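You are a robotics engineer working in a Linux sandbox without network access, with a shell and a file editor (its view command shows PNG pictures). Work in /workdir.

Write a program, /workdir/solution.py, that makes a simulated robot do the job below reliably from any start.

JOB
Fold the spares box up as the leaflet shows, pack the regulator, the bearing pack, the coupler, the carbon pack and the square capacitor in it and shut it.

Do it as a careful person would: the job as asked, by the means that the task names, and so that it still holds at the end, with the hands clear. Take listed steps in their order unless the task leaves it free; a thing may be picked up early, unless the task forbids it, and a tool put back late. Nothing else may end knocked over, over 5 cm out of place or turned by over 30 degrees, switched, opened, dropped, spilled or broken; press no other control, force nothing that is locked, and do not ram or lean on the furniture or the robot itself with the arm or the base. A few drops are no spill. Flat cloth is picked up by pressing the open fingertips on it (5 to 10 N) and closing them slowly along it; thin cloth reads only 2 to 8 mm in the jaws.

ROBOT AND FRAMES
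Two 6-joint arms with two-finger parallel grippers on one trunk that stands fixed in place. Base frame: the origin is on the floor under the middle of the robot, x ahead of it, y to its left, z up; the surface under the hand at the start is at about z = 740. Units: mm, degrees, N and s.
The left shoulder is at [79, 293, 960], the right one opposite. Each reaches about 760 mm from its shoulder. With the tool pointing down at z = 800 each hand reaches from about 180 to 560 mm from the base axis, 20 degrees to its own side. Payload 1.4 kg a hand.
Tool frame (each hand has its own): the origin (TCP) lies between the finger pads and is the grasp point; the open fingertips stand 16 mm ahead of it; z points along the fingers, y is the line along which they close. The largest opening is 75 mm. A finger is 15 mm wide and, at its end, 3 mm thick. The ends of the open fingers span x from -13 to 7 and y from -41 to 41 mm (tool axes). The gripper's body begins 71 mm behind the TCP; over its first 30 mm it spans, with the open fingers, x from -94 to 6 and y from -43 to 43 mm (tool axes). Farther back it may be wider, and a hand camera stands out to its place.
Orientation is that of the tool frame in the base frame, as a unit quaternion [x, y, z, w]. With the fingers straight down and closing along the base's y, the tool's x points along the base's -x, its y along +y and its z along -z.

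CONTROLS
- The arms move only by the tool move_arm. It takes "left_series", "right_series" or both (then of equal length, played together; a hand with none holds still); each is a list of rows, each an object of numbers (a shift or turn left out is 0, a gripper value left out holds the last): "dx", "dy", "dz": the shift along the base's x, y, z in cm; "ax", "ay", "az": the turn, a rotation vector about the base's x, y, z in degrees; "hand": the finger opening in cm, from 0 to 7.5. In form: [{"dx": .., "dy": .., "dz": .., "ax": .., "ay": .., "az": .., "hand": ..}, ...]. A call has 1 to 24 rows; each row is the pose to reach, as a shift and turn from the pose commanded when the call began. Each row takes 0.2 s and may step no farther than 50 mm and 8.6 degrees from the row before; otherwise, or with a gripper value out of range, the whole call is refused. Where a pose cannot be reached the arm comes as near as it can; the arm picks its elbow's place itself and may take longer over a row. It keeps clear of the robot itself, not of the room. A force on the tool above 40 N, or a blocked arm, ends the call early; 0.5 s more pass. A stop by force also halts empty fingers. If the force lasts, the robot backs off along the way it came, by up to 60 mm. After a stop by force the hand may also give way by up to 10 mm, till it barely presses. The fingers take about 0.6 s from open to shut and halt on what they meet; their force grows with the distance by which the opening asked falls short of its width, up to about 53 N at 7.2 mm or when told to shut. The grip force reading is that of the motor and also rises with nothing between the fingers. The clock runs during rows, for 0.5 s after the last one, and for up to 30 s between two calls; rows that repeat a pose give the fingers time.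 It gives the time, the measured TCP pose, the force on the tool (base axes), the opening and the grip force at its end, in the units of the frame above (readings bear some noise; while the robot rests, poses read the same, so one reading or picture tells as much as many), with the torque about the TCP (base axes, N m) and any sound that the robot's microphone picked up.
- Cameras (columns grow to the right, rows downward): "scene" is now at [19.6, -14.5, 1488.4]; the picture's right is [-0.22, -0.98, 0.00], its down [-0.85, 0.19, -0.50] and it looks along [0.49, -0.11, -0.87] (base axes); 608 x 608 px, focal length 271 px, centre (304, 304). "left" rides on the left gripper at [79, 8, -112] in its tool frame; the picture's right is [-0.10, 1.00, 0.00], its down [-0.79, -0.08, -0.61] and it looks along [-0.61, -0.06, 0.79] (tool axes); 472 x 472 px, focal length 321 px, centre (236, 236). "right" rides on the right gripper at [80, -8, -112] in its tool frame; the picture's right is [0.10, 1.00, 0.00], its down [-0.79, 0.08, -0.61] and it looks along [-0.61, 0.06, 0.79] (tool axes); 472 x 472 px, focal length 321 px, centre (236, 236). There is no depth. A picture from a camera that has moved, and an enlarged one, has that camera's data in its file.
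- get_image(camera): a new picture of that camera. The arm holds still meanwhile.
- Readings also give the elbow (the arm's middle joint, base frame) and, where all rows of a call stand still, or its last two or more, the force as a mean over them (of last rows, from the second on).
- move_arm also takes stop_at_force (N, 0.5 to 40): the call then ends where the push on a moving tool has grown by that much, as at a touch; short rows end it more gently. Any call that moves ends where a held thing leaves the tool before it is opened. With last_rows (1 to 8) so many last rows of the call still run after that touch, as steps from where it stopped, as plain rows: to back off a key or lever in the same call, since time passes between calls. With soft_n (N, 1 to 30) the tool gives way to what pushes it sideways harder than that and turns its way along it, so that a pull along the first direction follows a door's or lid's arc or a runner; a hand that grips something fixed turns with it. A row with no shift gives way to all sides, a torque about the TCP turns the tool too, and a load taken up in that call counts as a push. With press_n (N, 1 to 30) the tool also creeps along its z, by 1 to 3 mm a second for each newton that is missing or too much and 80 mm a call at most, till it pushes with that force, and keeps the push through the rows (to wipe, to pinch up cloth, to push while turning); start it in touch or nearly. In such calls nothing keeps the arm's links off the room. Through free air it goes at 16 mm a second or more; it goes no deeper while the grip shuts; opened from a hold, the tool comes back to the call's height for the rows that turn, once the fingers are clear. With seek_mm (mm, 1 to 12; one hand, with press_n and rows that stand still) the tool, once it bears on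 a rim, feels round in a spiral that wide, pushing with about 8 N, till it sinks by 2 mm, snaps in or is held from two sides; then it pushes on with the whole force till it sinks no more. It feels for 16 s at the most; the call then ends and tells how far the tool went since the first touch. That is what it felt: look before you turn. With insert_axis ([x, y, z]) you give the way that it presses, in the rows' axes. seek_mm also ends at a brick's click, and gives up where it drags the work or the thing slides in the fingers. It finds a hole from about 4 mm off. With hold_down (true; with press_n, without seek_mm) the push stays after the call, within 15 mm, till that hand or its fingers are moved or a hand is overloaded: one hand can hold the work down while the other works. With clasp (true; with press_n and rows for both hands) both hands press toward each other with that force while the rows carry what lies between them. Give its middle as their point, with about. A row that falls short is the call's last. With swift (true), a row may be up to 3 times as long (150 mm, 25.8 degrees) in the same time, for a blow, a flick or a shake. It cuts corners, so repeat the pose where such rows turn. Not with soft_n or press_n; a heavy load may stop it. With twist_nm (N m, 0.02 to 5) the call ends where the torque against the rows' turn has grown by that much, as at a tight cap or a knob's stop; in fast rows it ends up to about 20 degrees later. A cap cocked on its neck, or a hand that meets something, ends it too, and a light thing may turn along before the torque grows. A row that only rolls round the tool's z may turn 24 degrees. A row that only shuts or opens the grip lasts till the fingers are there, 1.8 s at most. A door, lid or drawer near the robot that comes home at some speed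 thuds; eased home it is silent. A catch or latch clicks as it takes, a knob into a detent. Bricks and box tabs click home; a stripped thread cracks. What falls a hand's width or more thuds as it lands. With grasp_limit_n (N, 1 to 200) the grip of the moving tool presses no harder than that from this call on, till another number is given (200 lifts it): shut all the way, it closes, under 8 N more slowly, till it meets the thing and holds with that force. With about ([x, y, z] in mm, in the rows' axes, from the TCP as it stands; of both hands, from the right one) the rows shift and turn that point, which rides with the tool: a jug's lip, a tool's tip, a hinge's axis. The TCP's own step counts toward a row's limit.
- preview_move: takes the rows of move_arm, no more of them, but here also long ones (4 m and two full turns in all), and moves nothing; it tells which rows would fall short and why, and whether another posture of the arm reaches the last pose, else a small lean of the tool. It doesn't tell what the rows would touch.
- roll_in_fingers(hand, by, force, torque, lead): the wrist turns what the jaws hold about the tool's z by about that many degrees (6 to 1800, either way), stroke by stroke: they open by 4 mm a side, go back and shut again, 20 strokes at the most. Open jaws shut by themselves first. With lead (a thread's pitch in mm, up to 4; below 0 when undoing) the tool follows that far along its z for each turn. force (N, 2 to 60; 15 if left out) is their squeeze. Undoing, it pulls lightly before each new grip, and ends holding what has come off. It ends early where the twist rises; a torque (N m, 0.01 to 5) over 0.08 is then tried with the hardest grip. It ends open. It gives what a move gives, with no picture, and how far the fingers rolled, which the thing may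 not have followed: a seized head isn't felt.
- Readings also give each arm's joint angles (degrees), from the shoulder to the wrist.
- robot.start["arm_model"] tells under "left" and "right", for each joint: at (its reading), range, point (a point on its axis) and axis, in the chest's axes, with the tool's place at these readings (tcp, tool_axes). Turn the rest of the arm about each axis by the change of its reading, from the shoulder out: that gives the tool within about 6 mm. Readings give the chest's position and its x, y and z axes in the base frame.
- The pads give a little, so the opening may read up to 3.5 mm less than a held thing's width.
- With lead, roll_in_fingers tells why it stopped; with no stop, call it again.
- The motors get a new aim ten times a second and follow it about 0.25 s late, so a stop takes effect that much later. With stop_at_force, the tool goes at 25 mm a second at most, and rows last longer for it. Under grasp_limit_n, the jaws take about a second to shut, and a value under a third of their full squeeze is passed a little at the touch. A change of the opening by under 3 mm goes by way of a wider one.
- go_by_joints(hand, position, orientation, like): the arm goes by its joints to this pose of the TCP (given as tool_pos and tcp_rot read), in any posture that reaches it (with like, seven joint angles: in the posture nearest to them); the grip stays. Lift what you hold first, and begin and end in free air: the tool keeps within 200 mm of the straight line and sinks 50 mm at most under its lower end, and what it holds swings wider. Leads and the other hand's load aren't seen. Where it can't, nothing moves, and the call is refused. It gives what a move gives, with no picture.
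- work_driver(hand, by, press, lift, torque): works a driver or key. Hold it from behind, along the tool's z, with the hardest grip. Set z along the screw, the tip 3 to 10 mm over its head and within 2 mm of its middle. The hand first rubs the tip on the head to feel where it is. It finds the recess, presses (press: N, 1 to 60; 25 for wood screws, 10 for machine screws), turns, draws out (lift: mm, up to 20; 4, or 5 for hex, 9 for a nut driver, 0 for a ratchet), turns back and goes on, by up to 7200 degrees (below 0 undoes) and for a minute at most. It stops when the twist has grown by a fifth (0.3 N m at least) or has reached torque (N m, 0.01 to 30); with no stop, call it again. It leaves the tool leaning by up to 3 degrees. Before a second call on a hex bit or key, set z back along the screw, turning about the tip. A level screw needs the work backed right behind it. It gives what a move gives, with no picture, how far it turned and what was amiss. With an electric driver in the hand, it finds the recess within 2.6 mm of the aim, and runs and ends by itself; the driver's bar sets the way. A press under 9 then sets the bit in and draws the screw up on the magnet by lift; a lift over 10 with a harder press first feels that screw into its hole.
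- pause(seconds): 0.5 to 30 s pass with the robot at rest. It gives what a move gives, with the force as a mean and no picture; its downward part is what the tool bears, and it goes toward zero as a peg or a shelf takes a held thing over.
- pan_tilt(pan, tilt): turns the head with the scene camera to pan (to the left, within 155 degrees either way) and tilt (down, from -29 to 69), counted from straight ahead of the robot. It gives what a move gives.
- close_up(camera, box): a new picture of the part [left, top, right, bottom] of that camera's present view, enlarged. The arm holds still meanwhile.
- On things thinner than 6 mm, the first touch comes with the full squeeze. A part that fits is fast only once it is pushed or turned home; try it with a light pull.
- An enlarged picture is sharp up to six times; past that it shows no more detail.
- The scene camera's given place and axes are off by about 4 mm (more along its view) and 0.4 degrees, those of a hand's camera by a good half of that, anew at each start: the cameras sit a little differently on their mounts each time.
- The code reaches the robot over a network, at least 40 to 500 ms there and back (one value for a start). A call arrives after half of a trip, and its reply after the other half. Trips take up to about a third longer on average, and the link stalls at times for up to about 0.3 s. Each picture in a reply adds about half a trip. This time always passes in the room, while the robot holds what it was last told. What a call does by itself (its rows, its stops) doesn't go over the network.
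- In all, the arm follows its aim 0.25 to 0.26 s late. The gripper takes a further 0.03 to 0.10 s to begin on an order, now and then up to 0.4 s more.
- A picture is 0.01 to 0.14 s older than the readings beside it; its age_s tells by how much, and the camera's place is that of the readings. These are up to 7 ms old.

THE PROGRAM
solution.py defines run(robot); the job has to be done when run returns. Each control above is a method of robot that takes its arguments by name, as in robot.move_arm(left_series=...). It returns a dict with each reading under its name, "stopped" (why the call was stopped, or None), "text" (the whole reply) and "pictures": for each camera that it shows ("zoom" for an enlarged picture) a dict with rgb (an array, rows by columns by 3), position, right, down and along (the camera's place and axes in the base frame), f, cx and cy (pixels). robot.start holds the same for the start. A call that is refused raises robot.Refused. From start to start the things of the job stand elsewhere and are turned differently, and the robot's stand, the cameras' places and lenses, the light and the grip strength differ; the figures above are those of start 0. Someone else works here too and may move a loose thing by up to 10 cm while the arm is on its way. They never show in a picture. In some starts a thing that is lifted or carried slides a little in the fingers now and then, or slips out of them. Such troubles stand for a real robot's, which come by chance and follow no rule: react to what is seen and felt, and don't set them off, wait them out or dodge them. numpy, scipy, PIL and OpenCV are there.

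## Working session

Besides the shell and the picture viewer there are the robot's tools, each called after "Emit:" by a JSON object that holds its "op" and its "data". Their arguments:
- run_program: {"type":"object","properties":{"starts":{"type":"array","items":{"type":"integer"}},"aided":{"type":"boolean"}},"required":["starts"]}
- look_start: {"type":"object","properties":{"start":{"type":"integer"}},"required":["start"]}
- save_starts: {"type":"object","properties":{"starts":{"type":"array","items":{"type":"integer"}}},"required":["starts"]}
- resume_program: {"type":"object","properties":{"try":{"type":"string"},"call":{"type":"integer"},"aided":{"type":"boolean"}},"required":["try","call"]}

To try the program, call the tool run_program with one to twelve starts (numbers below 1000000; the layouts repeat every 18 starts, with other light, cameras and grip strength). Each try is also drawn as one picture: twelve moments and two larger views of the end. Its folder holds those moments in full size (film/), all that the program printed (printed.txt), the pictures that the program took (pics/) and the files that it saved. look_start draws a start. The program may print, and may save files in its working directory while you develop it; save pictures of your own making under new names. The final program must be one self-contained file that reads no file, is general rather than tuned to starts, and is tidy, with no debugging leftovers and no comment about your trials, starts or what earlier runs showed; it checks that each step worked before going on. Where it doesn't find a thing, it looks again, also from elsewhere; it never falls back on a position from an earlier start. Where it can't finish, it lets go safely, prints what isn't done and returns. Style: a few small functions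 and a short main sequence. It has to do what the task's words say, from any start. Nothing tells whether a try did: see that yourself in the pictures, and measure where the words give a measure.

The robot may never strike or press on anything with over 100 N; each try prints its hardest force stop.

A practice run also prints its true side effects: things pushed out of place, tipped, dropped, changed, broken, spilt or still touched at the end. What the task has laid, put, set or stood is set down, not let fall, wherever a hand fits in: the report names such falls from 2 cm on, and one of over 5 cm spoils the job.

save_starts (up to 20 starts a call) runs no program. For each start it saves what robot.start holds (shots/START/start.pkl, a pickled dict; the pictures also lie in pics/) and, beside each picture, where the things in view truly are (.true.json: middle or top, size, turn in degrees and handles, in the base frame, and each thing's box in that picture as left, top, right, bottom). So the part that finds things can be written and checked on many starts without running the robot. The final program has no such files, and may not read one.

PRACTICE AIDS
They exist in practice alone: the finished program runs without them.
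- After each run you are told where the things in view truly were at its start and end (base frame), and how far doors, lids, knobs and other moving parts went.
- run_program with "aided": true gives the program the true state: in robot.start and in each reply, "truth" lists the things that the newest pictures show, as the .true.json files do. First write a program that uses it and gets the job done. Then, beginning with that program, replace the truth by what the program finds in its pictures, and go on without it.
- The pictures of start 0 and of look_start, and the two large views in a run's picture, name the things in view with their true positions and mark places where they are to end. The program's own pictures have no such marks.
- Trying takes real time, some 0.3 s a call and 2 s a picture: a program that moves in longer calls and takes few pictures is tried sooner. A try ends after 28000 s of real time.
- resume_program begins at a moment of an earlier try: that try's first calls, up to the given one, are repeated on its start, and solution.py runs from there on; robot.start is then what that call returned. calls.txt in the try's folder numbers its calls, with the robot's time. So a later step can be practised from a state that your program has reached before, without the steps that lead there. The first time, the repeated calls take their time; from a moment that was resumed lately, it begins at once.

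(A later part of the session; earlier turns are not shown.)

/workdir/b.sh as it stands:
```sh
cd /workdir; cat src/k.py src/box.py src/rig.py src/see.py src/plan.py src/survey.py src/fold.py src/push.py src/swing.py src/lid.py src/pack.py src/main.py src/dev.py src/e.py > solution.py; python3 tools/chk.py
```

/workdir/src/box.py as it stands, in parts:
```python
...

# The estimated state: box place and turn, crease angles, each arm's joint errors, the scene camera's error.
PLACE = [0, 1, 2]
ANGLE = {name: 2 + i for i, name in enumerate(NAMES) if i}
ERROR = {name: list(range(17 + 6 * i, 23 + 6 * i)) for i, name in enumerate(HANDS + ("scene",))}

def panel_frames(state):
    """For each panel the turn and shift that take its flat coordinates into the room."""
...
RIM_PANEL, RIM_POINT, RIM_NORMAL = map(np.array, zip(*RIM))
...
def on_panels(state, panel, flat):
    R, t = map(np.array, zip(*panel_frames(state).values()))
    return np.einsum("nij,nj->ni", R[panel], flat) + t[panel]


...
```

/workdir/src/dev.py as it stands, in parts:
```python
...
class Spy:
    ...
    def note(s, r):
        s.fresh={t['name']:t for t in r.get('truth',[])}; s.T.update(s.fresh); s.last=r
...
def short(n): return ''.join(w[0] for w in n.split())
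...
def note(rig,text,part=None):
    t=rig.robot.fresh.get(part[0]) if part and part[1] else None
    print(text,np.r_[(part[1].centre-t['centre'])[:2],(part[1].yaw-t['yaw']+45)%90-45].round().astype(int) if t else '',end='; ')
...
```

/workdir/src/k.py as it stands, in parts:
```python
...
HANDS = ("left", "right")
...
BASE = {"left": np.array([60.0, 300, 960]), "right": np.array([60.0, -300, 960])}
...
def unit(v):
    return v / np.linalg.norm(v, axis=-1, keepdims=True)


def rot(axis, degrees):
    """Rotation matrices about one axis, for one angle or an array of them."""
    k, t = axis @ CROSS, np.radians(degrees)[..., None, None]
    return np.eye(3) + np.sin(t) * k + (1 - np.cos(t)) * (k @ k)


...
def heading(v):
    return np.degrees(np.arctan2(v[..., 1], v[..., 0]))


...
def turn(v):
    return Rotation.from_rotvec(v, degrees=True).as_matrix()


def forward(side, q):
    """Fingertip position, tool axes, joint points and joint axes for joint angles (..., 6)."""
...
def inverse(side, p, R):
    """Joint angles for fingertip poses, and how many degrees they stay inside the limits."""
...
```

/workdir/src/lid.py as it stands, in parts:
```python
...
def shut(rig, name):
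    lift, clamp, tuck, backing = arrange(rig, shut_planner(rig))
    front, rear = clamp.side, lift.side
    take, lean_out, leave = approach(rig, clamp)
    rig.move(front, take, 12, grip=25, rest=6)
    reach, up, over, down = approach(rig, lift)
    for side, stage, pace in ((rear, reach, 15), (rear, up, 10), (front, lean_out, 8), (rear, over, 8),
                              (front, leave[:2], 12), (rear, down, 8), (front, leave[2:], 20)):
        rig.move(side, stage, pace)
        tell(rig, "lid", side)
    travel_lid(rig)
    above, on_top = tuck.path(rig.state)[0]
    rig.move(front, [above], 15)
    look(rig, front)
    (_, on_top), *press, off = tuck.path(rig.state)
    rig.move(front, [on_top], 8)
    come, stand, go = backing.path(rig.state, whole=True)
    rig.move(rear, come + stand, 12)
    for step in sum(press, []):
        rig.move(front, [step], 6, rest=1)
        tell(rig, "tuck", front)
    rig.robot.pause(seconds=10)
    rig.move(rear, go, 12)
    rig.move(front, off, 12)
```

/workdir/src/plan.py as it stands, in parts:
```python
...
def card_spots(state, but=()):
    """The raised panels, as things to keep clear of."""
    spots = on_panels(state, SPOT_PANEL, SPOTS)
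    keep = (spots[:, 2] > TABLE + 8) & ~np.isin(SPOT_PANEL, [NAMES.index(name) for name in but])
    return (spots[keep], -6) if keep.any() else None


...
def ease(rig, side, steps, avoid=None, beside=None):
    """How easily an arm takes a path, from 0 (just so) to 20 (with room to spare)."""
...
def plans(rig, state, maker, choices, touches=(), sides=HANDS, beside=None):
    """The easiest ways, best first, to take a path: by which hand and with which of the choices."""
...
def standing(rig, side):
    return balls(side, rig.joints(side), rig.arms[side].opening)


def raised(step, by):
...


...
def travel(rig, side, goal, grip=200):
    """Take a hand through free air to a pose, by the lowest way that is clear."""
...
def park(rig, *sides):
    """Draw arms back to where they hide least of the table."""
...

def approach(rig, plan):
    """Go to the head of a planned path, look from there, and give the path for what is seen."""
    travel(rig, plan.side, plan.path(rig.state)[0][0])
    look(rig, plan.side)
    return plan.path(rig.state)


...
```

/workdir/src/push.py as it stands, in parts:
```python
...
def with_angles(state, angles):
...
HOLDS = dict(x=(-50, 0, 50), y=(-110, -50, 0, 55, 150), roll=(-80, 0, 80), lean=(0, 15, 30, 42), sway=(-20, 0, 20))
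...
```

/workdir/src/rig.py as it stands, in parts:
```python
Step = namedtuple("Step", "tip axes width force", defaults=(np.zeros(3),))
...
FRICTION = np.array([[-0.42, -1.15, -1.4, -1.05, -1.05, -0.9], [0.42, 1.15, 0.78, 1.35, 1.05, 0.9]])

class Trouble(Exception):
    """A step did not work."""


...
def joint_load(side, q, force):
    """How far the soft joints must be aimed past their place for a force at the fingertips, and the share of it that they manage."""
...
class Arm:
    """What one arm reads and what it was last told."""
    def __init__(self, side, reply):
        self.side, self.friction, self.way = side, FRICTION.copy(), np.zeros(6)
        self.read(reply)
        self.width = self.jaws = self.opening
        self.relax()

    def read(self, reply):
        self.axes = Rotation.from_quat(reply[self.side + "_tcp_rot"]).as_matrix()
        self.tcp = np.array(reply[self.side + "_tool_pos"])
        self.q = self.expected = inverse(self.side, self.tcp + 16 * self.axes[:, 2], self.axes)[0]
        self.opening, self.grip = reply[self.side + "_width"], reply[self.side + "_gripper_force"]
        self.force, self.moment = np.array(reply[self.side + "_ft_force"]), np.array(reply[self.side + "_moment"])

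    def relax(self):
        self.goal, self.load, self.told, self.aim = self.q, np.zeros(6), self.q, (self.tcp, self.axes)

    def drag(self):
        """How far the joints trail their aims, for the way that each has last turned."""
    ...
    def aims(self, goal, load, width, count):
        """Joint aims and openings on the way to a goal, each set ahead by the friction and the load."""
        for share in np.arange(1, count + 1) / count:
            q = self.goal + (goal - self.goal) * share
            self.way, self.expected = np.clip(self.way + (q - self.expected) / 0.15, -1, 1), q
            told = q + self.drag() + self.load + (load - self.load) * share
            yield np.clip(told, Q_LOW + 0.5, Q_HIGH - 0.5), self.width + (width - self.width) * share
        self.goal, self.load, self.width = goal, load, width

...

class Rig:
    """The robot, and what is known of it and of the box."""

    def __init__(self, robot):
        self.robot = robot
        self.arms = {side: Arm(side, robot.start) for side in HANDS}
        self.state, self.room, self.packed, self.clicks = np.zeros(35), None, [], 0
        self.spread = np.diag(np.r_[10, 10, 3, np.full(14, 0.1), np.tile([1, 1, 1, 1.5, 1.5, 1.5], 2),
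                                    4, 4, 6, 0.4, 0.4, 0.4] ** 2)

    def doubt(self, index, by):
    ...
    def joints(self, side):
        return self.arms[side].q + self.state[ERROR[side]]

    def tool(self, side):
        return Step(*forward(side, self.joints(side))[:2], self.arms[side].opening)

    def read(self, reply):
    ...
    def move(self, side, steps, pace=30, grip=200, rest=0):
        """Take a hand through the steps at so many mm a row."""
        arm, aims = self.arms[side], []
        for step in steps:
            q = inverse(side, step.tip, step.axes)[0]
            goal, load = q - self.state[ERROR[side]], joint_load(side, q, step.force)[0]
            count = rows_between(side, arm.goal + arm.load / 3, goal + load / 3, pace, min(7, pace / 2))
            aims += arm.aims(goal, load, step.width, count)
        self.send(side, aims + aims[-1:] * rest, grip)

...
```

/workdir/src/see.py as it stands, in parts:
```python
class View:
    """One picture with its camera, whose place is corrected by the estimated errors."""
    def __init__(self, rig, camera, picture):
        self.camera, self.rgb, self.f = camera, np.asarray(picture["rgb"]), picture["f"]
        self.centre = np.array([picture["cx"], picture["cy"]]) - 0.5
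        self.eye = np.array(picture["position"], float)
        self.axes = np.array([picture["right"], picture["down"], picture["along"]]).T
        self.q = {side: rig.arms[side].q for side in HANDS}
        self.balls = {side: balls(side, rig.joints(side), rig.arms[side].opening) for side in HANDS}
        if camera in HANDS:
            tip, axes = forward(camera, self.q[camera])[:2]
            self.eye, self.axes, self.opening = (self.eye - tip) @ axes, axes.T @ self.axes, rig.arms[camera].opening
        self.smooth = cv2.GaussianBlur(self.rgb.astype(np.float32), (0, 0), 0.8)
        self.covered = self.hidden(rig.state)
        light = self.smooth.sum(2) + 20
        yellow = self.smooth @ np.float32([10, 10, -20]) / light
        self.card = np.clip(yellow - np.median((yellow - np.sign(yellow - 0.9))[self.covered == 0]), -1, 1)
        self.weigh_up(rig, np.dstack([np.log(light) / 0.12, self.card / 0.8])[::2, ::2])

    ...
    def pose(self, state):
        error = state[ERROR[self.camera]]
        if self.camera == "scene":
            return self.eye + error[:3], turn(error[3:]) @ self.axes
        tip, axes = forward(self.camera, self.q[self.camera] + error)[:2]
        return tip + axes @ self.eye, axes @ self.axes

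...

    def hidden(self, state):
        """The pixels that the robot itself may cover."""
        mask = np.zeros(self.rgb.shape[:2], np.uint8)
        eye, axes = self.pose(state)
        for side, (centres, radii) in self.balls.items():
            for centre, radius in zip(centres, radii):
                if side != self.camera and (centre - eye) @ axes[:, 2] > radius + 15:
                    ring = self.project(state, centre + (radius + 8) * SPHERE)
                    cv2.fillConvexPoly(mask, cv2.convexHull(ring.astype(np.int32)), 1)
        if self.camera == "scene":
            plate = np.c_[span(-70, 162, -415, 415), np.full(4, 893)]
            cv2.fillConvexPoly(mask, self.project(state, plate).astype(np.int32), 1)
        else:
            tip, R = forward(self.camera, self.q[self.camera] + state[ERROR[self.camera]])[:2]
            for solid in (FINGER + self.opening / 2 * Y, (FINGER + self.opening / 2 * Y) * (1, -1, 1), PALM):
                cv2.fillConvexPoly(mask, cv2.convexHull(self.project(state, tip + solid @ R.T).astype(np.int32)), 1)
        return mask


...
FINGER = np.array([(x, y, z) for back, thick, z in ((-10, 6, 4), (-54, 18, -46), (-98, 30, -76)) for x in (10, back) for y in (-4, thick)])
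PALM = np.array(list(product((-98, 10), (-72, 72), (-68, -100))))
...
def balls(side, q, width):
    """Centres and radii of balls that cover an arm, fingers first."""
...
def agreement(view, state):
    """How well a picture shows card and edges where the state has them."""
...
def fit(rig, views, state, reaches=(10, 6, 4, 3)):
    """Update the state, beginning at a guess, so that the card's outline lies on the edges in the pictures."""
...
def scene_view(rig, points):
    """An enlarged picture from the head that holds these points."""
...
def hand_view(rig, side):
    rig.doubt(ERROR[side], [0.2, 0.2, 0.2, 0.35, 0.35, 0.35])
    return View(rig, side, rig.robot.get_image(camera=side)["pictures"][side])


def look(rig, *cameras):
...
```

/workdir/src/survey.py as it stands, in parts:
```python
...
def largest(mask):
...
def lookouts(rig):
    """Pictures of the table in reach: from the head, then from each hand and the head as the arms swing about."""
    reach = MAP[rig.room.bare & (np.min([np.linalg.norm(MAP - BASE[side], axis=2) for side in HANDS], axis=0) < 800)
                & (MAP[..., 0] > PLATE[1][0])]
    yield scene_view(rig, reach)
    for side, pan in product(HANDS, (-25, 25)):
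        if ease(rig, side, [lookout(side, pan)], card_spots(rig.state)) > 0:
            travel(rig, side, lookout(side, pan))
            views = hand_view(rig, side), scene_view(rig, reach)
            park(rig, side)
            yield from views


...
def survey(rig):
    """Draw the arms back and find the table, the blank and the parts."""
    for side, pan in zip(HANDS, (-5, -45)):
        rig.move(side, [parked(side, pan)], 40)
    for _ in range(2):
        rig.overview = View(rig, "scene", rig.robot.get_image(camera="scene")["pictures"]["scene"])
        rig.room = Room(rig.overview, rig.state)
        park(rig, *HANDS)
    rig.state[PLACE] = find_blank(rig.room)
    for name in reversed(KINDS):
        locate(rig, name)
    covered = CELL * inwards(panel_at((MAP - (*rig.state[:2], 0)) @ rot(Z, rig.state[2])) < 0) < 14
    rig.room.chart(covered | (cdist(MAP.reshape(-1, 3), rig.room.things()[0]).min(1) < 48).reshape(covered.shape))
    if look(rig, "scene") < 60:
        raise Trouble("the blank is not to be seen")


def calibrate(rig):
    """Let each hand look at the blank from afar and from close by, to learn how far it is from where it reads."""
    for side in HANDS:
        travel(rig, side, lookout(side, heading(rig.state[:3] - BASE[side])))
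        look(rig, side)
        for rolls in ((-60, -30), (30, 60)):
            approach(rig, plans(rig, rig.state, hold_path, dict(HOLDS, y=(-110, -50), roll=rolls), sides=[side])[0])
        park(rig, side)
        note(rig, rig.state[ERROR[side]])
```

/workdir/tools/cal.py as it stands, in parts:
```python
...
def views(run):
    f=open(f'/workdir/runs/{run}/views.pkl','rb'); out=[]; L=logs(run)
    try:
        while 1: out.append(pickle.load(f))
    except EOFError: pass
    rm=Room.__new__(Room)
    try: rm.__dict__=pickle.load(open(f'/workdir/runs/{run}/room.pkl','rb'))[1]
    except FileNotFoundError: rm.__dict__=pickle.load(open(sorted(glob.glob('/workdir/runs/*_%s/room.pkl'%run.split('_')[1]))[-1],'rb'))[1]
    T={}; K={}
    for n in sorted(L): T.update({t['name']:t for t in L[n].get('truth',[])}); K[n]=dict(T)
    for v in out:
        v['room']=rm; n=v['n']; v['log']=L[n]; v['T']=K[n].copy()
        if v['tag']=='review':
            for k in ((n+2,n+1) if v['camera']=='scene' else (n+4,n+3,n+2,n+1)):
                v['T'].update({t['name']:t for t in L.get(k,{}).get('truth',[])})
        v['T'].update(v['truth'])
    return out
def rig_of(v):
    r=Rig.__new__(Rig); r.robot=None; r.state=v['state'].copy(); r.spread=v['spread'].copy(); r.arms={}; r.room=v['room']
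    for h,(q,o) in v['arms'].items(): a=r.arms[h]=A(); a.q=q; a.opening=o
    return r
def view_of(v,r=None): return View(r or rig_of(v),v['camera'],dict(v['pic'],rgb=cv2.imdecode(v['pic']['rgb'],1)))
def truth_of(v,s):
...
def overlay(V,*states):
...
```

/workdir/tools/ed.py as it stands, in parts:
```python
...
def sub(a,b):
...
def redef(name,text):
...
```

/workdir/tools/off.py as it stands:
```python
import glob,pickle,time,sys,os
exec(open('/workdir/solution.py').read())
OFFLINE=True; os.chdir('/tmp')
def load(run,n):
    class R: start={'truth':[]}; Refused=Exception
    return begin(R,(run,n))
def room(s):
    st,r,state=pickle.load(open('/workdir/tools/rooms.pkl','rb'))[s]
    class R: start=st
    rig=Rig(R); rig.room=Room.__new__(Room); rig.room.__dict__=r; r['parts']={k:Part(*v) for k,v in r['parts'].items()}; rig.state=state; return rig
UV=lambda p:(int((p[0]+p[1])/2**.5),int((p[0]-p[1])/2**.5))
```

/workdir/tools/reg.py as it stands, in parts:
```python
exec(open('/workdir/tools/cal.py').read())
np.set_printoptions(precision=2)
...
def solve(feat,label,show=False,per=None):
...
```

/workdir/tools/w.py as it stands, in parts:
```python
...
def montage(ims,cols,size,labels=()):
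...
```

View /workdir/view/a.png

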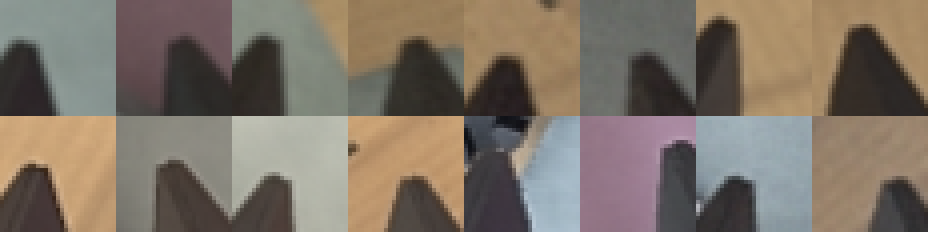

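```bash
cd /workdir; cat > /tmp/e.py <<'E'
exec(open('/workdir/tools/ed.py').read())
sub('''# The estimated state: box place and turn, crease angles, each arm's joint errors, the scene camera's error.''',
'''# The estimated state: the box's place and turn, its crease angles, how far each shoulder and the head's camera
# are shifted and turned, and how far each joint is from its reading.''')
sub('''ERROR = {name: list(range(17 + 6 * i, 23 + 6 * i)) for i, name in enumerate(HANDS + ("scene",))}''',
'''MOUNT = {name: list(range(17 + 6 * i, 23 + 6 * i)) for i, name in enumerate(HANDS + ("scene",))}
ERROR = {side: list(range(35 + 6 * i, 41 + 6 * i)) for i, side in enumerate(HANDS)}
FIRST_STATE = np.r_[np.zeros(17), [0, 0, 0, 0, -0.9, 0] * 2, np.zeros(6), [0, 0.5, 0.3, 0, 0, 0] * 2]
FIRST_DOUBT = np.r_[6, 6, 2, np.full(14, 0.1), [10, 4, 2.5, 0.3, 0.3, 0.1] * 2, 3, 3, 4, 0.3, 0.3, 0.3, [0.4, 0.4, 0.4, 2.2, 1.8, 2] * 2]
FINE = np.r_[2, 2, 0.6, np.full(14, 2.5), np.full(18, 99), [99, 99, 99, 0.4, 0.4, 0.6] * 2]''')
sub('''

class Trouble''','''BACKLASH = np.array([0.18, 0.1, 0, 0.11, 0.1, 0.08])


class Trouble''')
sub('''        self.q = self.expected = inverse(self.side, self.tcp + 16 * self.axes[:, 2], self.axes)[0]
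''','''        motors = inverse(self.side, self.tcp + 16 * self.axes[:, 2], self.axes)[0]
        self.q = self.expected = motors + self.play(motors)
''')
sub('''    def relax(self):''','''    def play(self, q):
        """How far the links hang and trail behind their motors."""
        return 0.85 * np.cos(np.radians(q[1:4].sum())) * np.eye(6)[3] - BACKLASH * self.way

    def relax(self):''')
sub("told = q + self.drag() + self.load","told = q - self.play(q) + self.drag() + self.load")
sub("self.side, self.friction, self.way = side, FRICTION.copy(), np.zeros(6)","self.side, self.friction, self.way, self.camera_shift = side, FRICTION.copy(), np.zeros(6), np.zeros(3)")
sub('''        self.state, self.room, self.packed, self.clicks = np.zeros(35), None, [], 0
        self.spread = np.diag(np.r_[10, 10, 3, np.full(14, 0.1), np.tile([1, 1, 1, 1.5, 1.5, 1.5], 2),
                                    4, 4, 6, 0.4, 0.4, 0.4] ** 2)
''','''        self.state, self.spread = FIRST_STATE.copy(), np.diag(FIRST_DOUBT**2)
        self.room, self.packed, self.clicks = None, [], 0
''')
sub('''        return self.arms[side].q + self.state[ERROR[side]]

    def tool(self, side):
        return Step(*forward(side, self.joints(side))[:2], self.arms[side].opening)
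''','''        return inverse(side, *self.tool(side)[:2])[0]

    def tool(self, side):
        return Step(*true_pose(self.state, side, self.arms[side].q), self.arms[side].opening)
''')
sub('''            q = inverse(side, step.tip, step.axes)[0]
            goal, load = q - self.state[ERROR[side]], joint_load(side, q, step.force)[0]
''','''            goal = readings_for(self.state, side, step)
            load = joint_load(side, goal + self.state[ERROR[side]], step.force)[0]
''')
sub('''class Rig:''','''def true_pose(state, side, q):
    tip, axes = forward(side, q + state[ERROR[side]])[:2]
    shift, R = state[MOUNT[side][:3]], turn(state[MOUNT[side][3:]])
    return R @ (tip - BASE[side]) + BASE[side] + shift, R @ axes


def readings_for(state, side, step):
    shift, R = state[MOUNT[side][:3]], turn(state[MOUNT[side][3:]])
    return inverse(side, R.T @ (step.tip - BASE[side] - shift) + BASE[side], R.T @ step.axes)[0] - state[ERROR[side]]


class Rig:''')
sub('''        self.q = {side: rig.arms[side].q for side in HANDS}
        self.balls = {side: balls(side, rig.joints(side), rig.arms[side].opening) for side in HANDS}
        if camera in HANDS:
            tip, axes = forward(camera, self.q[camera])[:2]
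            self.eye, self.axes, self.opening = (self.eye - tip) @ axes, axes.T @ self.axes, rig.arms[camera].opening
''','''        if camera in HANDS:
            arm = rig.arms[camera]
            self.eye, self.axes, self.q = (self.eye - arm.tcp) @ arm.axes - 16 * Z + arm.camera_shift, arm.axes.T @ self.axes, arm.q
''')
sub("self.covered = self.hidden(rig.state)","self.covered = self.hidden(rig)")
sub('''        error = state[ERROR[self.camera]]
        if self.camera == "scene":
            return self.eye + error[:3], turn(error[3:]) @ self.axes
        tip, axes = forward(self.camera, self.q[self.camera] + error)[:2]
''','''        if self.camera == "scene":
            return self.eye + state[MOUNT["scene"][:3]], turn(state[MOUNT["scene"][3:]]) @ self.axes
        tip, axes = true_pose(state, self.camera, self.q)
''')
sub('''    def hidden(self, state):''','''    def hidden(self, rig):''')
sub('''        mask = np.zeros(self.rgb.shape[:2], np.uint8)
''','''        mask, state = np.zeros(self.rgb.shape[:2], np.uint8), rig.state
''')
sub('''        for side, (centres, radii) in self.balls.items():
            for centre, radius in zip(centres, radii):''','''        for side in HANDS:
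            for centre, radius in zip(*standing(rig, side)):''')
sub('''            tip, R = forward(self.camera, self.q[self.camera] + state[ERROR[self.camera]])[:2]
            for solid in (FINGER + self.opening / 2 * Y, (FINGER + self.opening / 2 * Y) * (1, -1, 1), PALM):''',
'''            tip, R, width, _ = rig.tool(self.camera)
            for solid in (FINGER + width / 2 * Y, (FINGER + width / 2 * Y) * (1, -1, 1), PALM):''')
sub("[0.2, 0.2, 0.2, 0.35, 0.35, 0.35]","[0.13, 0.13, 0.13, 0.22, 0.22, 0.22]")
redef('look','''
def search(rig, views, state, indices, scale):
    """Set doubtful numbers of the state, one at a time, to what agrees best with the pictures and with what is known."""
    doubt, one = np.sqrt(np.diag(rig.spread)), np.eye(len(state))
    for i in sorted((i for i in indices if doubt[i] > FINE[i]), key=lambda i: -doubt[i] / FINE[i]):
        step = FINE[i] * (1 + scale)
        count = int(max(2, 3.2 * scale * doubt[i] / step))
        tries = [state + k * step * one[i] for k in range(-count, count + 1)]
        tries = [each for each in tries if i not in ANGLE.values() or -6 < each[i] < 130] or [state]
        state = max(tries, key=lambda s: sum(agreement(view, s) for view in views) - ((s[i] - rig.state[i]) / doubt[i]) ** 2 / 2)
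    return state


def estimate(rig, *views):
    """Update the state from some pictures, and tell how many points of the card's outline are seen where they should be."""
    state, wrists = rig.state, [i for view in views for i in ERROR.get(view.camera, [])]
    from_head = [view for view in views if view.camera == "scene"] or views
    for scale in (1, 0.4, 0):
        state = search(rig, from_head if scale == 1 else views, state, PLACE, scale)
        state = search(rig, views, state, [*ANGLE.values(), *wrists], max(scale, 1.0 * (scale > 0)))
    return fit(rig, views, state)


def box_view(rig):
    return scene_view(rig, on_panels(rig.state, RIM_PANEL, RIM_POINT))


def camera_shift(views):
    """How far a hand's camera is from its given place, by where some of its pictures show the open fingertips."""
    view, light = views[0], np.max([view.smooth.sum(2) for view in views], axis=0)
    across, misses = 0.04 * np.eye(3), 0
    for tip in np.array([(4.3, -39.6, 1), (4.3, 39.6, 1)]) - view.eye:
        spot = (tip @ view.axes)[:2] / (tip @ view.axes[:, 2])
        patch = cv2.getRectSubPix(light, (31, 31), tuple(view.centre + view.f * spot))
        finger = np.argwhere(largest(patch < (np.median(patch[:8]) + np.quantile(patch[-4:], 0.2)) / 2))
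        top = finger[finger[:, 0] <= finger[0, 0] + 2].mean(0)[::-1] - 15
        sight = view.axes @ unit(np.r_[spot + top / view.f, 1])
        across, misses = across + np.eye(3) - np.outer(sight, sight), misses + tip - sight * (sight @ tip)
    return np.clip(np.linalg.solve(across, misses), -4, 4)
''')
sub("    look(rig, plan.side)\n","    estimate(rig, hand_view(rig, plan.side))\n")
sub("    look(rig, front)\n","    estimate(rig, hand_view(rig, front))\n")
sub('if look(rig, "scene") < 60','if estimate(rig, box_view(rig)) < 60')
redef('lookout','''
def lookout(side, spot):
    """A high pose from which a hand's camera sees a spot on the table."""
    way = (spot - BASE[side])[:2]
    return Step(*forward(side, np.array([heading(way), -5, 10, np.interp(np.linalg.norm(way), (250, 700), (66, 22)), 0, 0]))[:2], 75)
''')
sub('''        if ease(rig, side, [lookout(side, pan)], card_spots(rig.state)) > 0:
            travel(rig, side, lookout(side, pan))''','''        pose = lookout(side, BASE[side] + rot(Z, pan) @ X * 500)
        if ease(rig, side, [pose], card_spots(rig.state)) > 0:
            travel(rig, side, pose)''')
redef('calibrate','''
def calibrate(rig):
    """Let each hand look at the blank from afar and from close by, to learn how far it is from where it reads."""
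    for side in HANDS:
        views = [View(rig, side, rig.robot.get_image(camera=side)["pictures"][side])]
        travel(rig, side, lookout(side, panel_frames(rig.state)["floor"][1]))
        rig.arms[side].camera_shift = camera_shift(views + [hand_view(rig, side), View(rig, side, rig.robot.start["pictures"][side])])
        estimate(rig, hand_view(rig, side))
        for rolls in ((-60, -30), (30, 60)):
            plan = plans(rig, rig.state, hold_path, dict(HOLDS, y=(-110, -50), roll=rolls), sides=[side])[0]
            travel(rig, side, raised(plan.path(rig.state)[0][0], 50)._replace(width=75))
            estimate(rig, hand_view(rig, side))
        park(rig, side)
        note(rig, f"{rig.state[ERROR[side]]} {rig.state[MOUNT[side]]} {rig.arms[side].camera_shift}")
''')
E
python3 /tmp/e.py; sh b.sh
python3 - <<'E'
s=open('/workdir/tools/cal.py').read()
a=s.index('def rig_of'); b=s.index('def view_of')
s=s[:a]+'''def rig_of(v,r=None):
    if r is None:
        r=Rig.__new__(Rig); r.robot=None; r.arms={h:Arm.__new__(Arm) for h in HANDS}; r.room=v['room']
        r.state,r.spread=(v['state'].copy(),v['spread'].copy()) if len(v['state'])>35 else (np.r_[v['state'][:17],FIRST_STATE[17:]],np.diag(FIRST_DOUBT**2))
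        for h,a in r.arms.items(): a.side=h; a.camera_shift=v.get('shift',{}).get(h,np.zeros(3))
    for h,a in r.arms.items(): a.way=np.array(v['log']['arms'][h]['way']); a.read(v['log'])
    return r
'''+s[b:]
s=s.replace("v['log']=L[n];","v['log']=dict(next(L[k] for k in range(n,-1,-1) if 'left_tool_pos' in L[k]),arms=L[n]['arms']);")
open('/workdir/tools/cal.py','w').write(s)
E
cat > tools/replay.py <<'E'
exec(open('/workdir/tools/cal.py').read())
exec(open('/workdir/tools/replay_extra.py').read())
for run in sys.argv[1:]:
    VS=[v for v in views(run) if v['camera']!='scene' or v['pic']['f']>300]; first=next(i for i,v in enumerate(VS) if v['camera']!='scene' and len(v['parts'])==5); VS=VS[first-1:]
    r=rig_of(VS[0]); out=[]; cases=[]; held=[]
    for h in HANDS: r.arms[h].camera_shift=camera_shift([view_of(v,rig_of(v,r)) for v in [v for v in VS if v['camera']==h and v['arms'][h][1]>74.5][:4]])
    for v in VS:
        rig_of(v,r); t=time.time(); c=v['camera']
        if v['way']=='shut': break
        if v['way'] in('pack','clear_away') and not v['tag']: continue
        if c!='scene': r.doubt(ERROR[c],[0.13,0.13,0.13,0.22,0.22,0.22])
        if v['tag']:
            if not held: slid=np.abs(v['state'][:3]-last[:3]).max()>6; stop=v['state'][:3].copy()
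            held.append(v)
            if c!='scene': continue
            if slid: r.state[:3]=stop
            disturbed(r,v['way'],None if slid else v['name']); vs=held; held=[]
        else: vs=[v]
        before=r.state.copy(),r.spread.copy(); k=estimate(r,*[view_of(u,rig_of(u,r)) for u in vs]); last=v['state']; T=truth_of(v,r.state); d=r.state-T
        cases.append((vs,before,r.state.copy(),T,{h:r.arms[h].camera_shift for h in HANDS}))
        bad=' '.join(f"{short(n)}{T[i]:.0f}>{r.state[i]:.0f}" for n,i in ANGLE.items() if abs(d[i])>6 or v['tag'] and n==v['name'] and not slid)
        if v['tag'] or np.abs(d[:3]).max()>3: out.append(f"{v['n']}{v['way'][:2] if v['tag'] else ''} {bad}{d[:3].round().astype(int) if np.abs(d[:3]).max()>3 else ''}")
    print(run,'cpu %.0f'%time.process_time(),*[r.arms[h].camera_shift for h in HANDS],' | '.join(out)); pickle.dump([([{k:x for k,x in u.items() if k!='room'} for u in c[0]],)+c[1:] for c in cases],open(f'/tmp/cases_{run}.pkl','wb'))
E
cat > tools/replay_extra.py <<'E'
def disturbed(rig,way,name):
    rig.doubt(PLACE,[10,10,4]); rig.doubt(list(ANGLE.values()),1.0)
    if name: rig.doubt(ANGLE[name],32)
    if name=='wall top': rig.doubt([ANGLE['inner wall'],ANGLE['front wall']],25)
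    if way=='roll_wall': rig.state[[ANGLE[n] for n in('front wall','wall top','inner wall')]]=90,81,98
E
export OMP_NUM_THREADS=1; time (python3 tools/replay.py 079_start2 079_start1 & python3 tools/replay.py 079_start12 079_start5; wait)
```

```text
079_start2 cpu 99 [ 1.4  1.4 -0.2] [2.9 0.2 0.6] 20 [-5 -3  0] | 22 [-5 -3  0] | 24 [-5 -2  0] | 27 [-5 -2  0] | 30 [-5 -2  0] | 32 [-6 -1  0] | 34 [-6 -1  0] | 94 [-5  0  0] | 119pe ls23>23[-6 -1  0] | 121 [-6 -1  0] | 139sq ls45>45[-6 -1  0] | 141 [-6 -1  0] | 159sq ls78>78[-7 -1  0] | 161 [-7 -1  0] | 180sq ls84>84[-7 -1  0] | 183 [-7 -1  0] | 207pe rs8>7[-7 -1  0] | 210 [-7 -1  0] | 235pe rs26>25[-6 -1  0] | 238 [-6 -1  0] | 257sq rs44>44[-6 -1  0] | 260 [-6 -1  0] | 279sq rs44>44[-6  0  0] | 282 [-6  0  0] | 301sq rs69>69[-6 -1  0] | 303 [-7 -1  0] | 322sq rs81>81[-6 -1  0] | 324 [-6 -1  0] | 342sq rs82>82[-6 -1  0] | 347 [-6 -1  0] | 357pu lbe65>2[-6 -1  0] | 362 lbe65>2[-6 -1  0] | 371pu lbe75>74[-6 -1  0] | 376 [-6 -1  0] | 385pu lbe75>75[-6 -1  1] | 390 [-6 -1  1] | 399pu lbe89>88[-6 -1  1] | 404 [-6 -1  1] | 413pu rfe87>-1[-5 -1  1] | 419 rfe87>-1[-5  1  1] | 430pu rfe87>-1 ls73>80 lfe86>85[-6 -1  0] | 432 rfe87>-1 ls73>80[-6 -1  0] | 438pu rfe87>-0[-5 -1  0] | 440 rfe87>-0[-5 -1  0] | 446pu rfe87>-1[-5  0  0] | 451 rfe87>-1[-5  0  0] | 460pu rfe87>-1 rbe83>8[-6  0  0] | 462 rfe87>-1 rbe83>8[-6  0  0] | 468bo rfe87>-1 rbe82>8[-5 -1  0] | 471 rfe87>-1 rbe82>8[-5 -1  0] | 477bo rfe87>-1 rbe82>8[-5  0  0] | 480 rfe87>-1 rbe82>8[-5  0  0] | 488bo fw26>25 rfe86>-1 rbe82>8[-5 -1  0] | 493 rfe86>-1 rbe82>8[-5 -1  0] | 520ra fw31>31 rfe86>-1 rbe82>8[-5 -1  0] | 522 rfe86>-1 rbe82>8[-5 -1  0] | 540ra fw10>44 wt56>1 rfe87>-1 rbe82>8[-5 -1  1] | 542 fw10>44 wt56>1 rfe87>-1 rbe82>8[-5 -1  1] | 560sq wt75>55 iw2>24 rfe87>-0 rbe82>8[-5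 -1  1] | 566 wt75>54 iw2>24 rfe87>-1 rbe82>8[-5  0  1] | 593ra fw40>42 wt70>57 iw1>18 rfe87>-1 rbe82>9[-5 -1  0] | 599 wt70>57 iw1>17 rfe87>-1 rbe82>9[-5 -1  0] | 646ro wt80>82 rfe90>-1 rbe82>9 ls89>83[-5 -1  0] | 648 rfe90>-0 rbe82>9 ls89>83[-5 -1  0] | 654bo rfe90>-0 rbe82>8 ls89>83[-4 -1  0] | 657 rfe90>-0 rbe82>8 ls89>83[-4 -1  0] | 665bo wt80>105 iw99>113 bw21>17 rfe90>-0 rbe82>9[-4 -2  1] | 668 wt80>105 iw99>113 rfe90>-0 rbe82>8[-4 -2  1] | 679gr wt80>105 iw99>114 bw23>16 rfe90>4 rbe82>8 rlw40>40 | 687gr wt80>105 iw99>114 rfe90>4 rbe82>9[-4 -4  0] | 689 wt80>105 iw99>114 rfe90>4 rbe82>9[-5 -3  0] | 701gr wt80>105 iw99>114 lf40>40 rfe90>4 rbe82>9[-5 -2  0] | 704 wt80>105 iw99>114 rfe90>4 rbe82>8[-5 -2  0] | 711gr wt80>105 iw99>114 rfe90>4 rbe82>8[-5 -1  0] | 713 wt80>105 iw99>114 rfe90>4 rbe82>8[-5 -1  0] | 725gr wt80>105 iw99>114 rfe90>4 rbe82>9 llw42>41[-5 -2  0] | 728 wt80>104 iw99>115 rfe90>4 rbe82>8[-5 -2  0] | 735sq wt80>105 iw99>114 rfe90>4 rbe82>9[-5 -2  0] | 737 wt80>105 iw99>114 rfe90>4 rbe82>9[-5 -2  0] | 756sq wt80>100 iw99>113 rfe90>4 rbe82>8 rlw40>40[-5 -1  0] | 758 wt80>100 iw99>113 rfe90>4 rbe82>8[-5 -1  0] | 776sq wt80>99 iw99>113 rfe90>4 rbe81>9 rlw66>66[-5 -2  0] | 778 wt80>99 iw99>113 rfe90>4 rbe81>9[-5 -2  0] | 797sq wt80>99 iw99>113 rfe90>4 rbe81>9 rlw83>83[-5 -2  0] | 799 wt80>99 iw99>113 rfe90>4 rbe81>9[-5 -2  0] | 817sq wt80>99 iw98>113 rfe90>4 rbe81>9 rlw92>92[-5 -2  0] | 819 wt80>99 iw98>113 rfe90>4 rbe81>10[-5 -2  0] | 825sq wt80>99 iw98>115 rfe90>4 rbe81>10[-5 -3  0] | 827 wt80>99 iw98>115 rfe90>4 rbe81>10[-5 -3  0] | 845sq wt81>98 iw98>115 rfe90>4 rbe81>11 llw85>84[-5 -3  0] | 848 wt81>98 iw98>115 rfe90>4 rbe81>11[-5 -3  0] | 867sq wt81>98 iw98>116 lf63>64 rfe90>4 rbe81>11[-5 -2  0] | 869 wt81>98 iw98>116 rfe90>4 rbe81>11[-5 -2  0] | 875sq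 wt81>97 iw98>116 rfe90>4 rbe81>12[-5 -2  0]
079_start1 cpu 124 [-0.6  1.3  4. ] [-1.3  2.2 -0.7] 26 [-2 -7  0] | 28 [-1 -7  0] | 30 [ 0 -6  0] | 32 [ 0 -6  0] | 35 [ 0 -5  0] | 37 [ 0 -4  0] | 40 [ 0 -4  0] | 45 [ 0 -4  0] | 70pe rs17>16[ 0 -5  0] | 73 [ 0 -5  0] | 84sq rs18>17[ 1 -4  0] | 87 [ 0 -4  0] | 107sq rs43>43[ 1 -5  0] | 110 [ 1 -5  0] | 130sq rs79>78[ 0 -5 -1] | 133 [ 0 -5 -1] | 153sq rs84>84[ 0 -5 -1] | 156 [ 0 -5 -1] | 174pe ls0>-0[ 1 -4  0] | 177 [ 1 -4  0] | 196pe ls0>-0[ 1 -5  0] | 199 [ 1 -5  0] | 217pe ls24>24[ 1 -5  0] | 220 [ 1 -5  0] | 239sq ls32>34[ 1 -4  0] | 242 [ 1 -4  0] | 263sq ls38>40[ 1 -4  0] | 266 [ 1 -4  0] | 287sq ls21>22[ 1 -5  0] | 290 [ 1 -5  0] | 310sq ls14>14[ 1 -4  0] | 313 [ 1 -4  0] | 334sq ls28>29[ 1 -4  0] | 337 [ 1 -4  0] | 356sq ls14>14[ 1 -4  0]
079_start12 cpu 92 [-4.  -1.1  4. ] [ 1.2  0.4 -1.2] 72pe rs14>13 | 94sq rs34>33 | 117sq rs62>60 | 140sq rs82>80 | 162sq rs82>81 | 185sq rs84>83 | 212pe ls11>11 | 235sq ls34>35 | 258sq ls60>62 | 280sq ls80>81 | 302sq ls83>84 | 318pu lbe11>11 | 334pu lbe19>19 | 348pu ls72>83 lbe83>39 | 358pu ls72>79 lbe83>41 | 372pu rbe94>3 lbe83>42 | 382pu rbe94>3 lbe83>42 | 396pu rbe94>3 ls83>76 lfe8>14 lbe83>42 | 410pu rbe94>3 lfe80>13 lbe83>42 | 424pu rbe94>4 lfe85>85 lbe83>42 | 433pu rbe94>3 lbe83>43 | 447pu rs78>85 rfe87>3 rbe94>3 lbe83>43 | 455bo rfe87>3 rbe94>3 lbe83>43 | 464bo fw26>26 rfe86>3 rbe94>3 lbe83>44 | 473ra rfe86>3 rbe94>3 lbe83>44 | 504ra fw25>26 rfe86>4 rbe94>3 lbe83>44 | 536ra fw26>26 rfe86>4 rbe94>3 lbe83>44 | 569ra fw26>26 rfe86>4 rbe94>3 lbe83>45 | 602ra fw26>26 rfe86>4 rbe94>3 lbe83>45 | 603ra fw26>26 rfe86>4 rbe94>3 lbe83>45 | 635ra fw26>26 rfe86>4 rbe94>3 lbe83>46 | 667ra fw27>27 rfe86>5 rbe94>3 lbe83>46 | 700ra fw29>29 rfe86>5 rbe94>3 lbe83>47 | 722ra fw9>48 wt55>-1 rfe87>5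 rbe94>3 lbe82>47 | 744sq wt75>54 iw1>23 rfe87>5 rbe94>3 lbe82>48 | 749 wt75>57 iw1>24 rfe87>5 rbe94>3 lbe82>48[-2 -4  0] | 774ra fw43>44 wt68>57 iw1>23 rfe87>5 rbe94>3 lbe82>48 | 779 wt68>57 iw1>23 rfe87>5 rbe94>3 lbe82>48[-1 -3  0] | 833ro wt81>81 rfe90>5 rbe93>3 ls89>81 lbe82>49 | 844bo bw26>26 rfe90>5 rbe93>3 lbe83>48 | 854gr rfe90>4 rbe93>3 lbe83>48 | 868gr wt81>75 lf38>38 rfe90>4 rbe93>4 lbe82>48 | 878gr wt81>75 rfe90>4 rbe93>4 lbe82>48 | 887gr wt81>75 rfe90>4 rbe93>5 rlw0>-2 lbe82>48 | 894gr wt81>75 rfe90>4 rbe93>5 rlw0>-1 lbe83>48 | 907gr wt81>75 rfe90>4 rbe93>5 rlw0>-2 lbe82>48 | 920gr iw98>112 rfe90>4 rbe93>4 rlw1>1 lbe82>48[3 0 0]
079_start5 cpu 153 [-0.4 -2.1 -1.7] [0.9 1.5 3.7] 21 [-1  5  0] | 23 [-1  5  0] | 25 [-4  3  0] | 28 [-4  3  0] | 32 [-4  3  0] | 34 [-3  2  0] | 36 [-3  2  0] | 112pe ls16>14 | 132sq ls35>35 | 152sq ls62>63 | 172sq ls82>82 | 192sq ls84>85 | 217pe rs17>16 | 237sq rs33>32 | 257sq rs64>64 | 277sq rs83>83[-2  3  0] | 279 [-2  3  0] | 285pu  | 301pu rfe91>92 | 315pu lbe86>21 | 323pu lbe86>21 | 328 lbe86>21[-1  3  1] | 338pu ls69>85 lfe88>3 lbe86>22 | 347pu lfe88>8 lbe86>22 | 357pu lfe88>10 lbe86>22 | 371pu rbe95>2 lfe88>10 lbe86>22 | 380bo fw-1>0 rbe95>3 lfe87>10 lbe85>22 | 382 rbe95>3 lfe87>10 lbe85>23[-1  3  0] | 389bo fw1>1 rbe94>3 lfe87>10 lbe85>23 | 398bo fw20>20 rbe94>4 lfe87>10 lbe85>23 | 408ra rbe94>4 lfe87>10 lbe85>23 | 418ra rbe94>4 lfe87>11 lbe85>23 | 442ra fw27>28 rbe94>4 lfe87>11 lbe85>25 | 469ra fw30>30 rbe94>4 lfe87>11 lbe85>25 | 479ra rbe94>4 lfe87>11 lbe85>25 | 499ra fw10>53 wt61>1 rbe94>4 lfe87>11 lbe85>25 | 506ra fw10>54 wt61>1 rbe94>4 lfe87>11 lbe85>25 | 513ra fw10>54 wt61>2 rbe94>4 lfe87>11 lbe85>25 | 520ra fw10>54 wt61>2 rbe94>4 lfe87>11 lbe85>25 | 527ra fw10>53 wt61>2 rbe94>4 lfe87>11 lbe85>25
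real	2m34.597s
user	4m35.921s
sys	0m1.416s
```

```bash
cd /workdir; cat > /tmp/a.py <<'E'
exec(open('/workdir/tools/cal.py').read())
ims=[]
for run,h in (('079_start12','left'),('079_start1','left'),('079_start5','right')):
    VS=[view_of(v) for v in [v for v in views(run) if v['camera']==h and v['arms'][h][1]>74.5][:4]]; V=VS[0]; row=[]
    for y in (-39.6,39.6):
        loc=(np.array([4.3,y,1])-V.eye)@V.axes; p=V.centre+V.f*loc[:2]/loc[2]
        row+=[cv2.getRectSubPix(W.rgb,(31,31),tuple(p)) for W in VS]
    ims.append(cv2.resize(np.vstack([np.hstack(row[:4]),np.hstack(row[4:])]*2),(400,400),interpolation=0))
ims.append(ims[0]*0)
for run,n,name in (('079_start2',413,'right front ear'),('079_start12',372,'right back ear')):
    rm=views(run)[0]['room']
    vs,before,after,T,sh=next(c for c in pickle.load(open(f'/tmp/cases_{run}.pkl','rb')) if c[0][-1]['n']==n)
    for v in vs:
        v['room']=rm; r=rig_of(v); r.state=after; [setattr(r.arms[h],'camera_shift',sh[h]) for h in sh]; V=view_of(v,r); S=after.copy(); S[3:17]=T[3:17]
        print(run,v['camera'],[round(agreement(V,with_angles(S,{name:a}))-agreement(V,S),1) for a in range(0,130,10)]); ims.append(overlay(V,after,S))
montage(ims,4,400)
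E
OMP_NUM_THREADS=1 python3 /tmp/a.py | sed 's/np.float..//g'
```

```text
079_start2 left [(-10.7), (-10.5), (-10.6), (-10.5), (-10.3), (-10.1), (-9.6), (-10.3), (-9.1), (-1.3), (-4.9), (-10.0), (-10.5)]
079_start2 right [(0.0), (0.0), (0.0), (0.0), (0.0), (0.0), (0.0), (0.0), (0.0), (0.0), (0.0), (0.0), (0.0)]
079_start2 scene [(-4.0), (-5.9), (-5.3), (-5.0), (-4.6), (-4.5), (-4.5), (-3.9), (-3.6), (-0.1), (-1.8), (-3.6), (-4.0)]
079_start12 left [(0.0), (0.0), (0.0), (0.0), (0.0), (0.0), (0.0), (0.0), (0.0), (0.0), (0.0), (-0.0), (-0.1)]
079_start12 right [(-12.2), (-10.6), (-12.7), (-13.1), (-12.6), (-12.2), (-11.8), (-10.9), (-9.0), (-6.4), (-3.0), (-6.8), (-8.9)]
079_start12 scene [(-5.1), (-6.9), (-6.8), (-6.3), (-5.6), (-5.2), (-5.1), (-4.6), (-4.3), (-2.4), (-1.3), (-3.8), (-4.2)]
```

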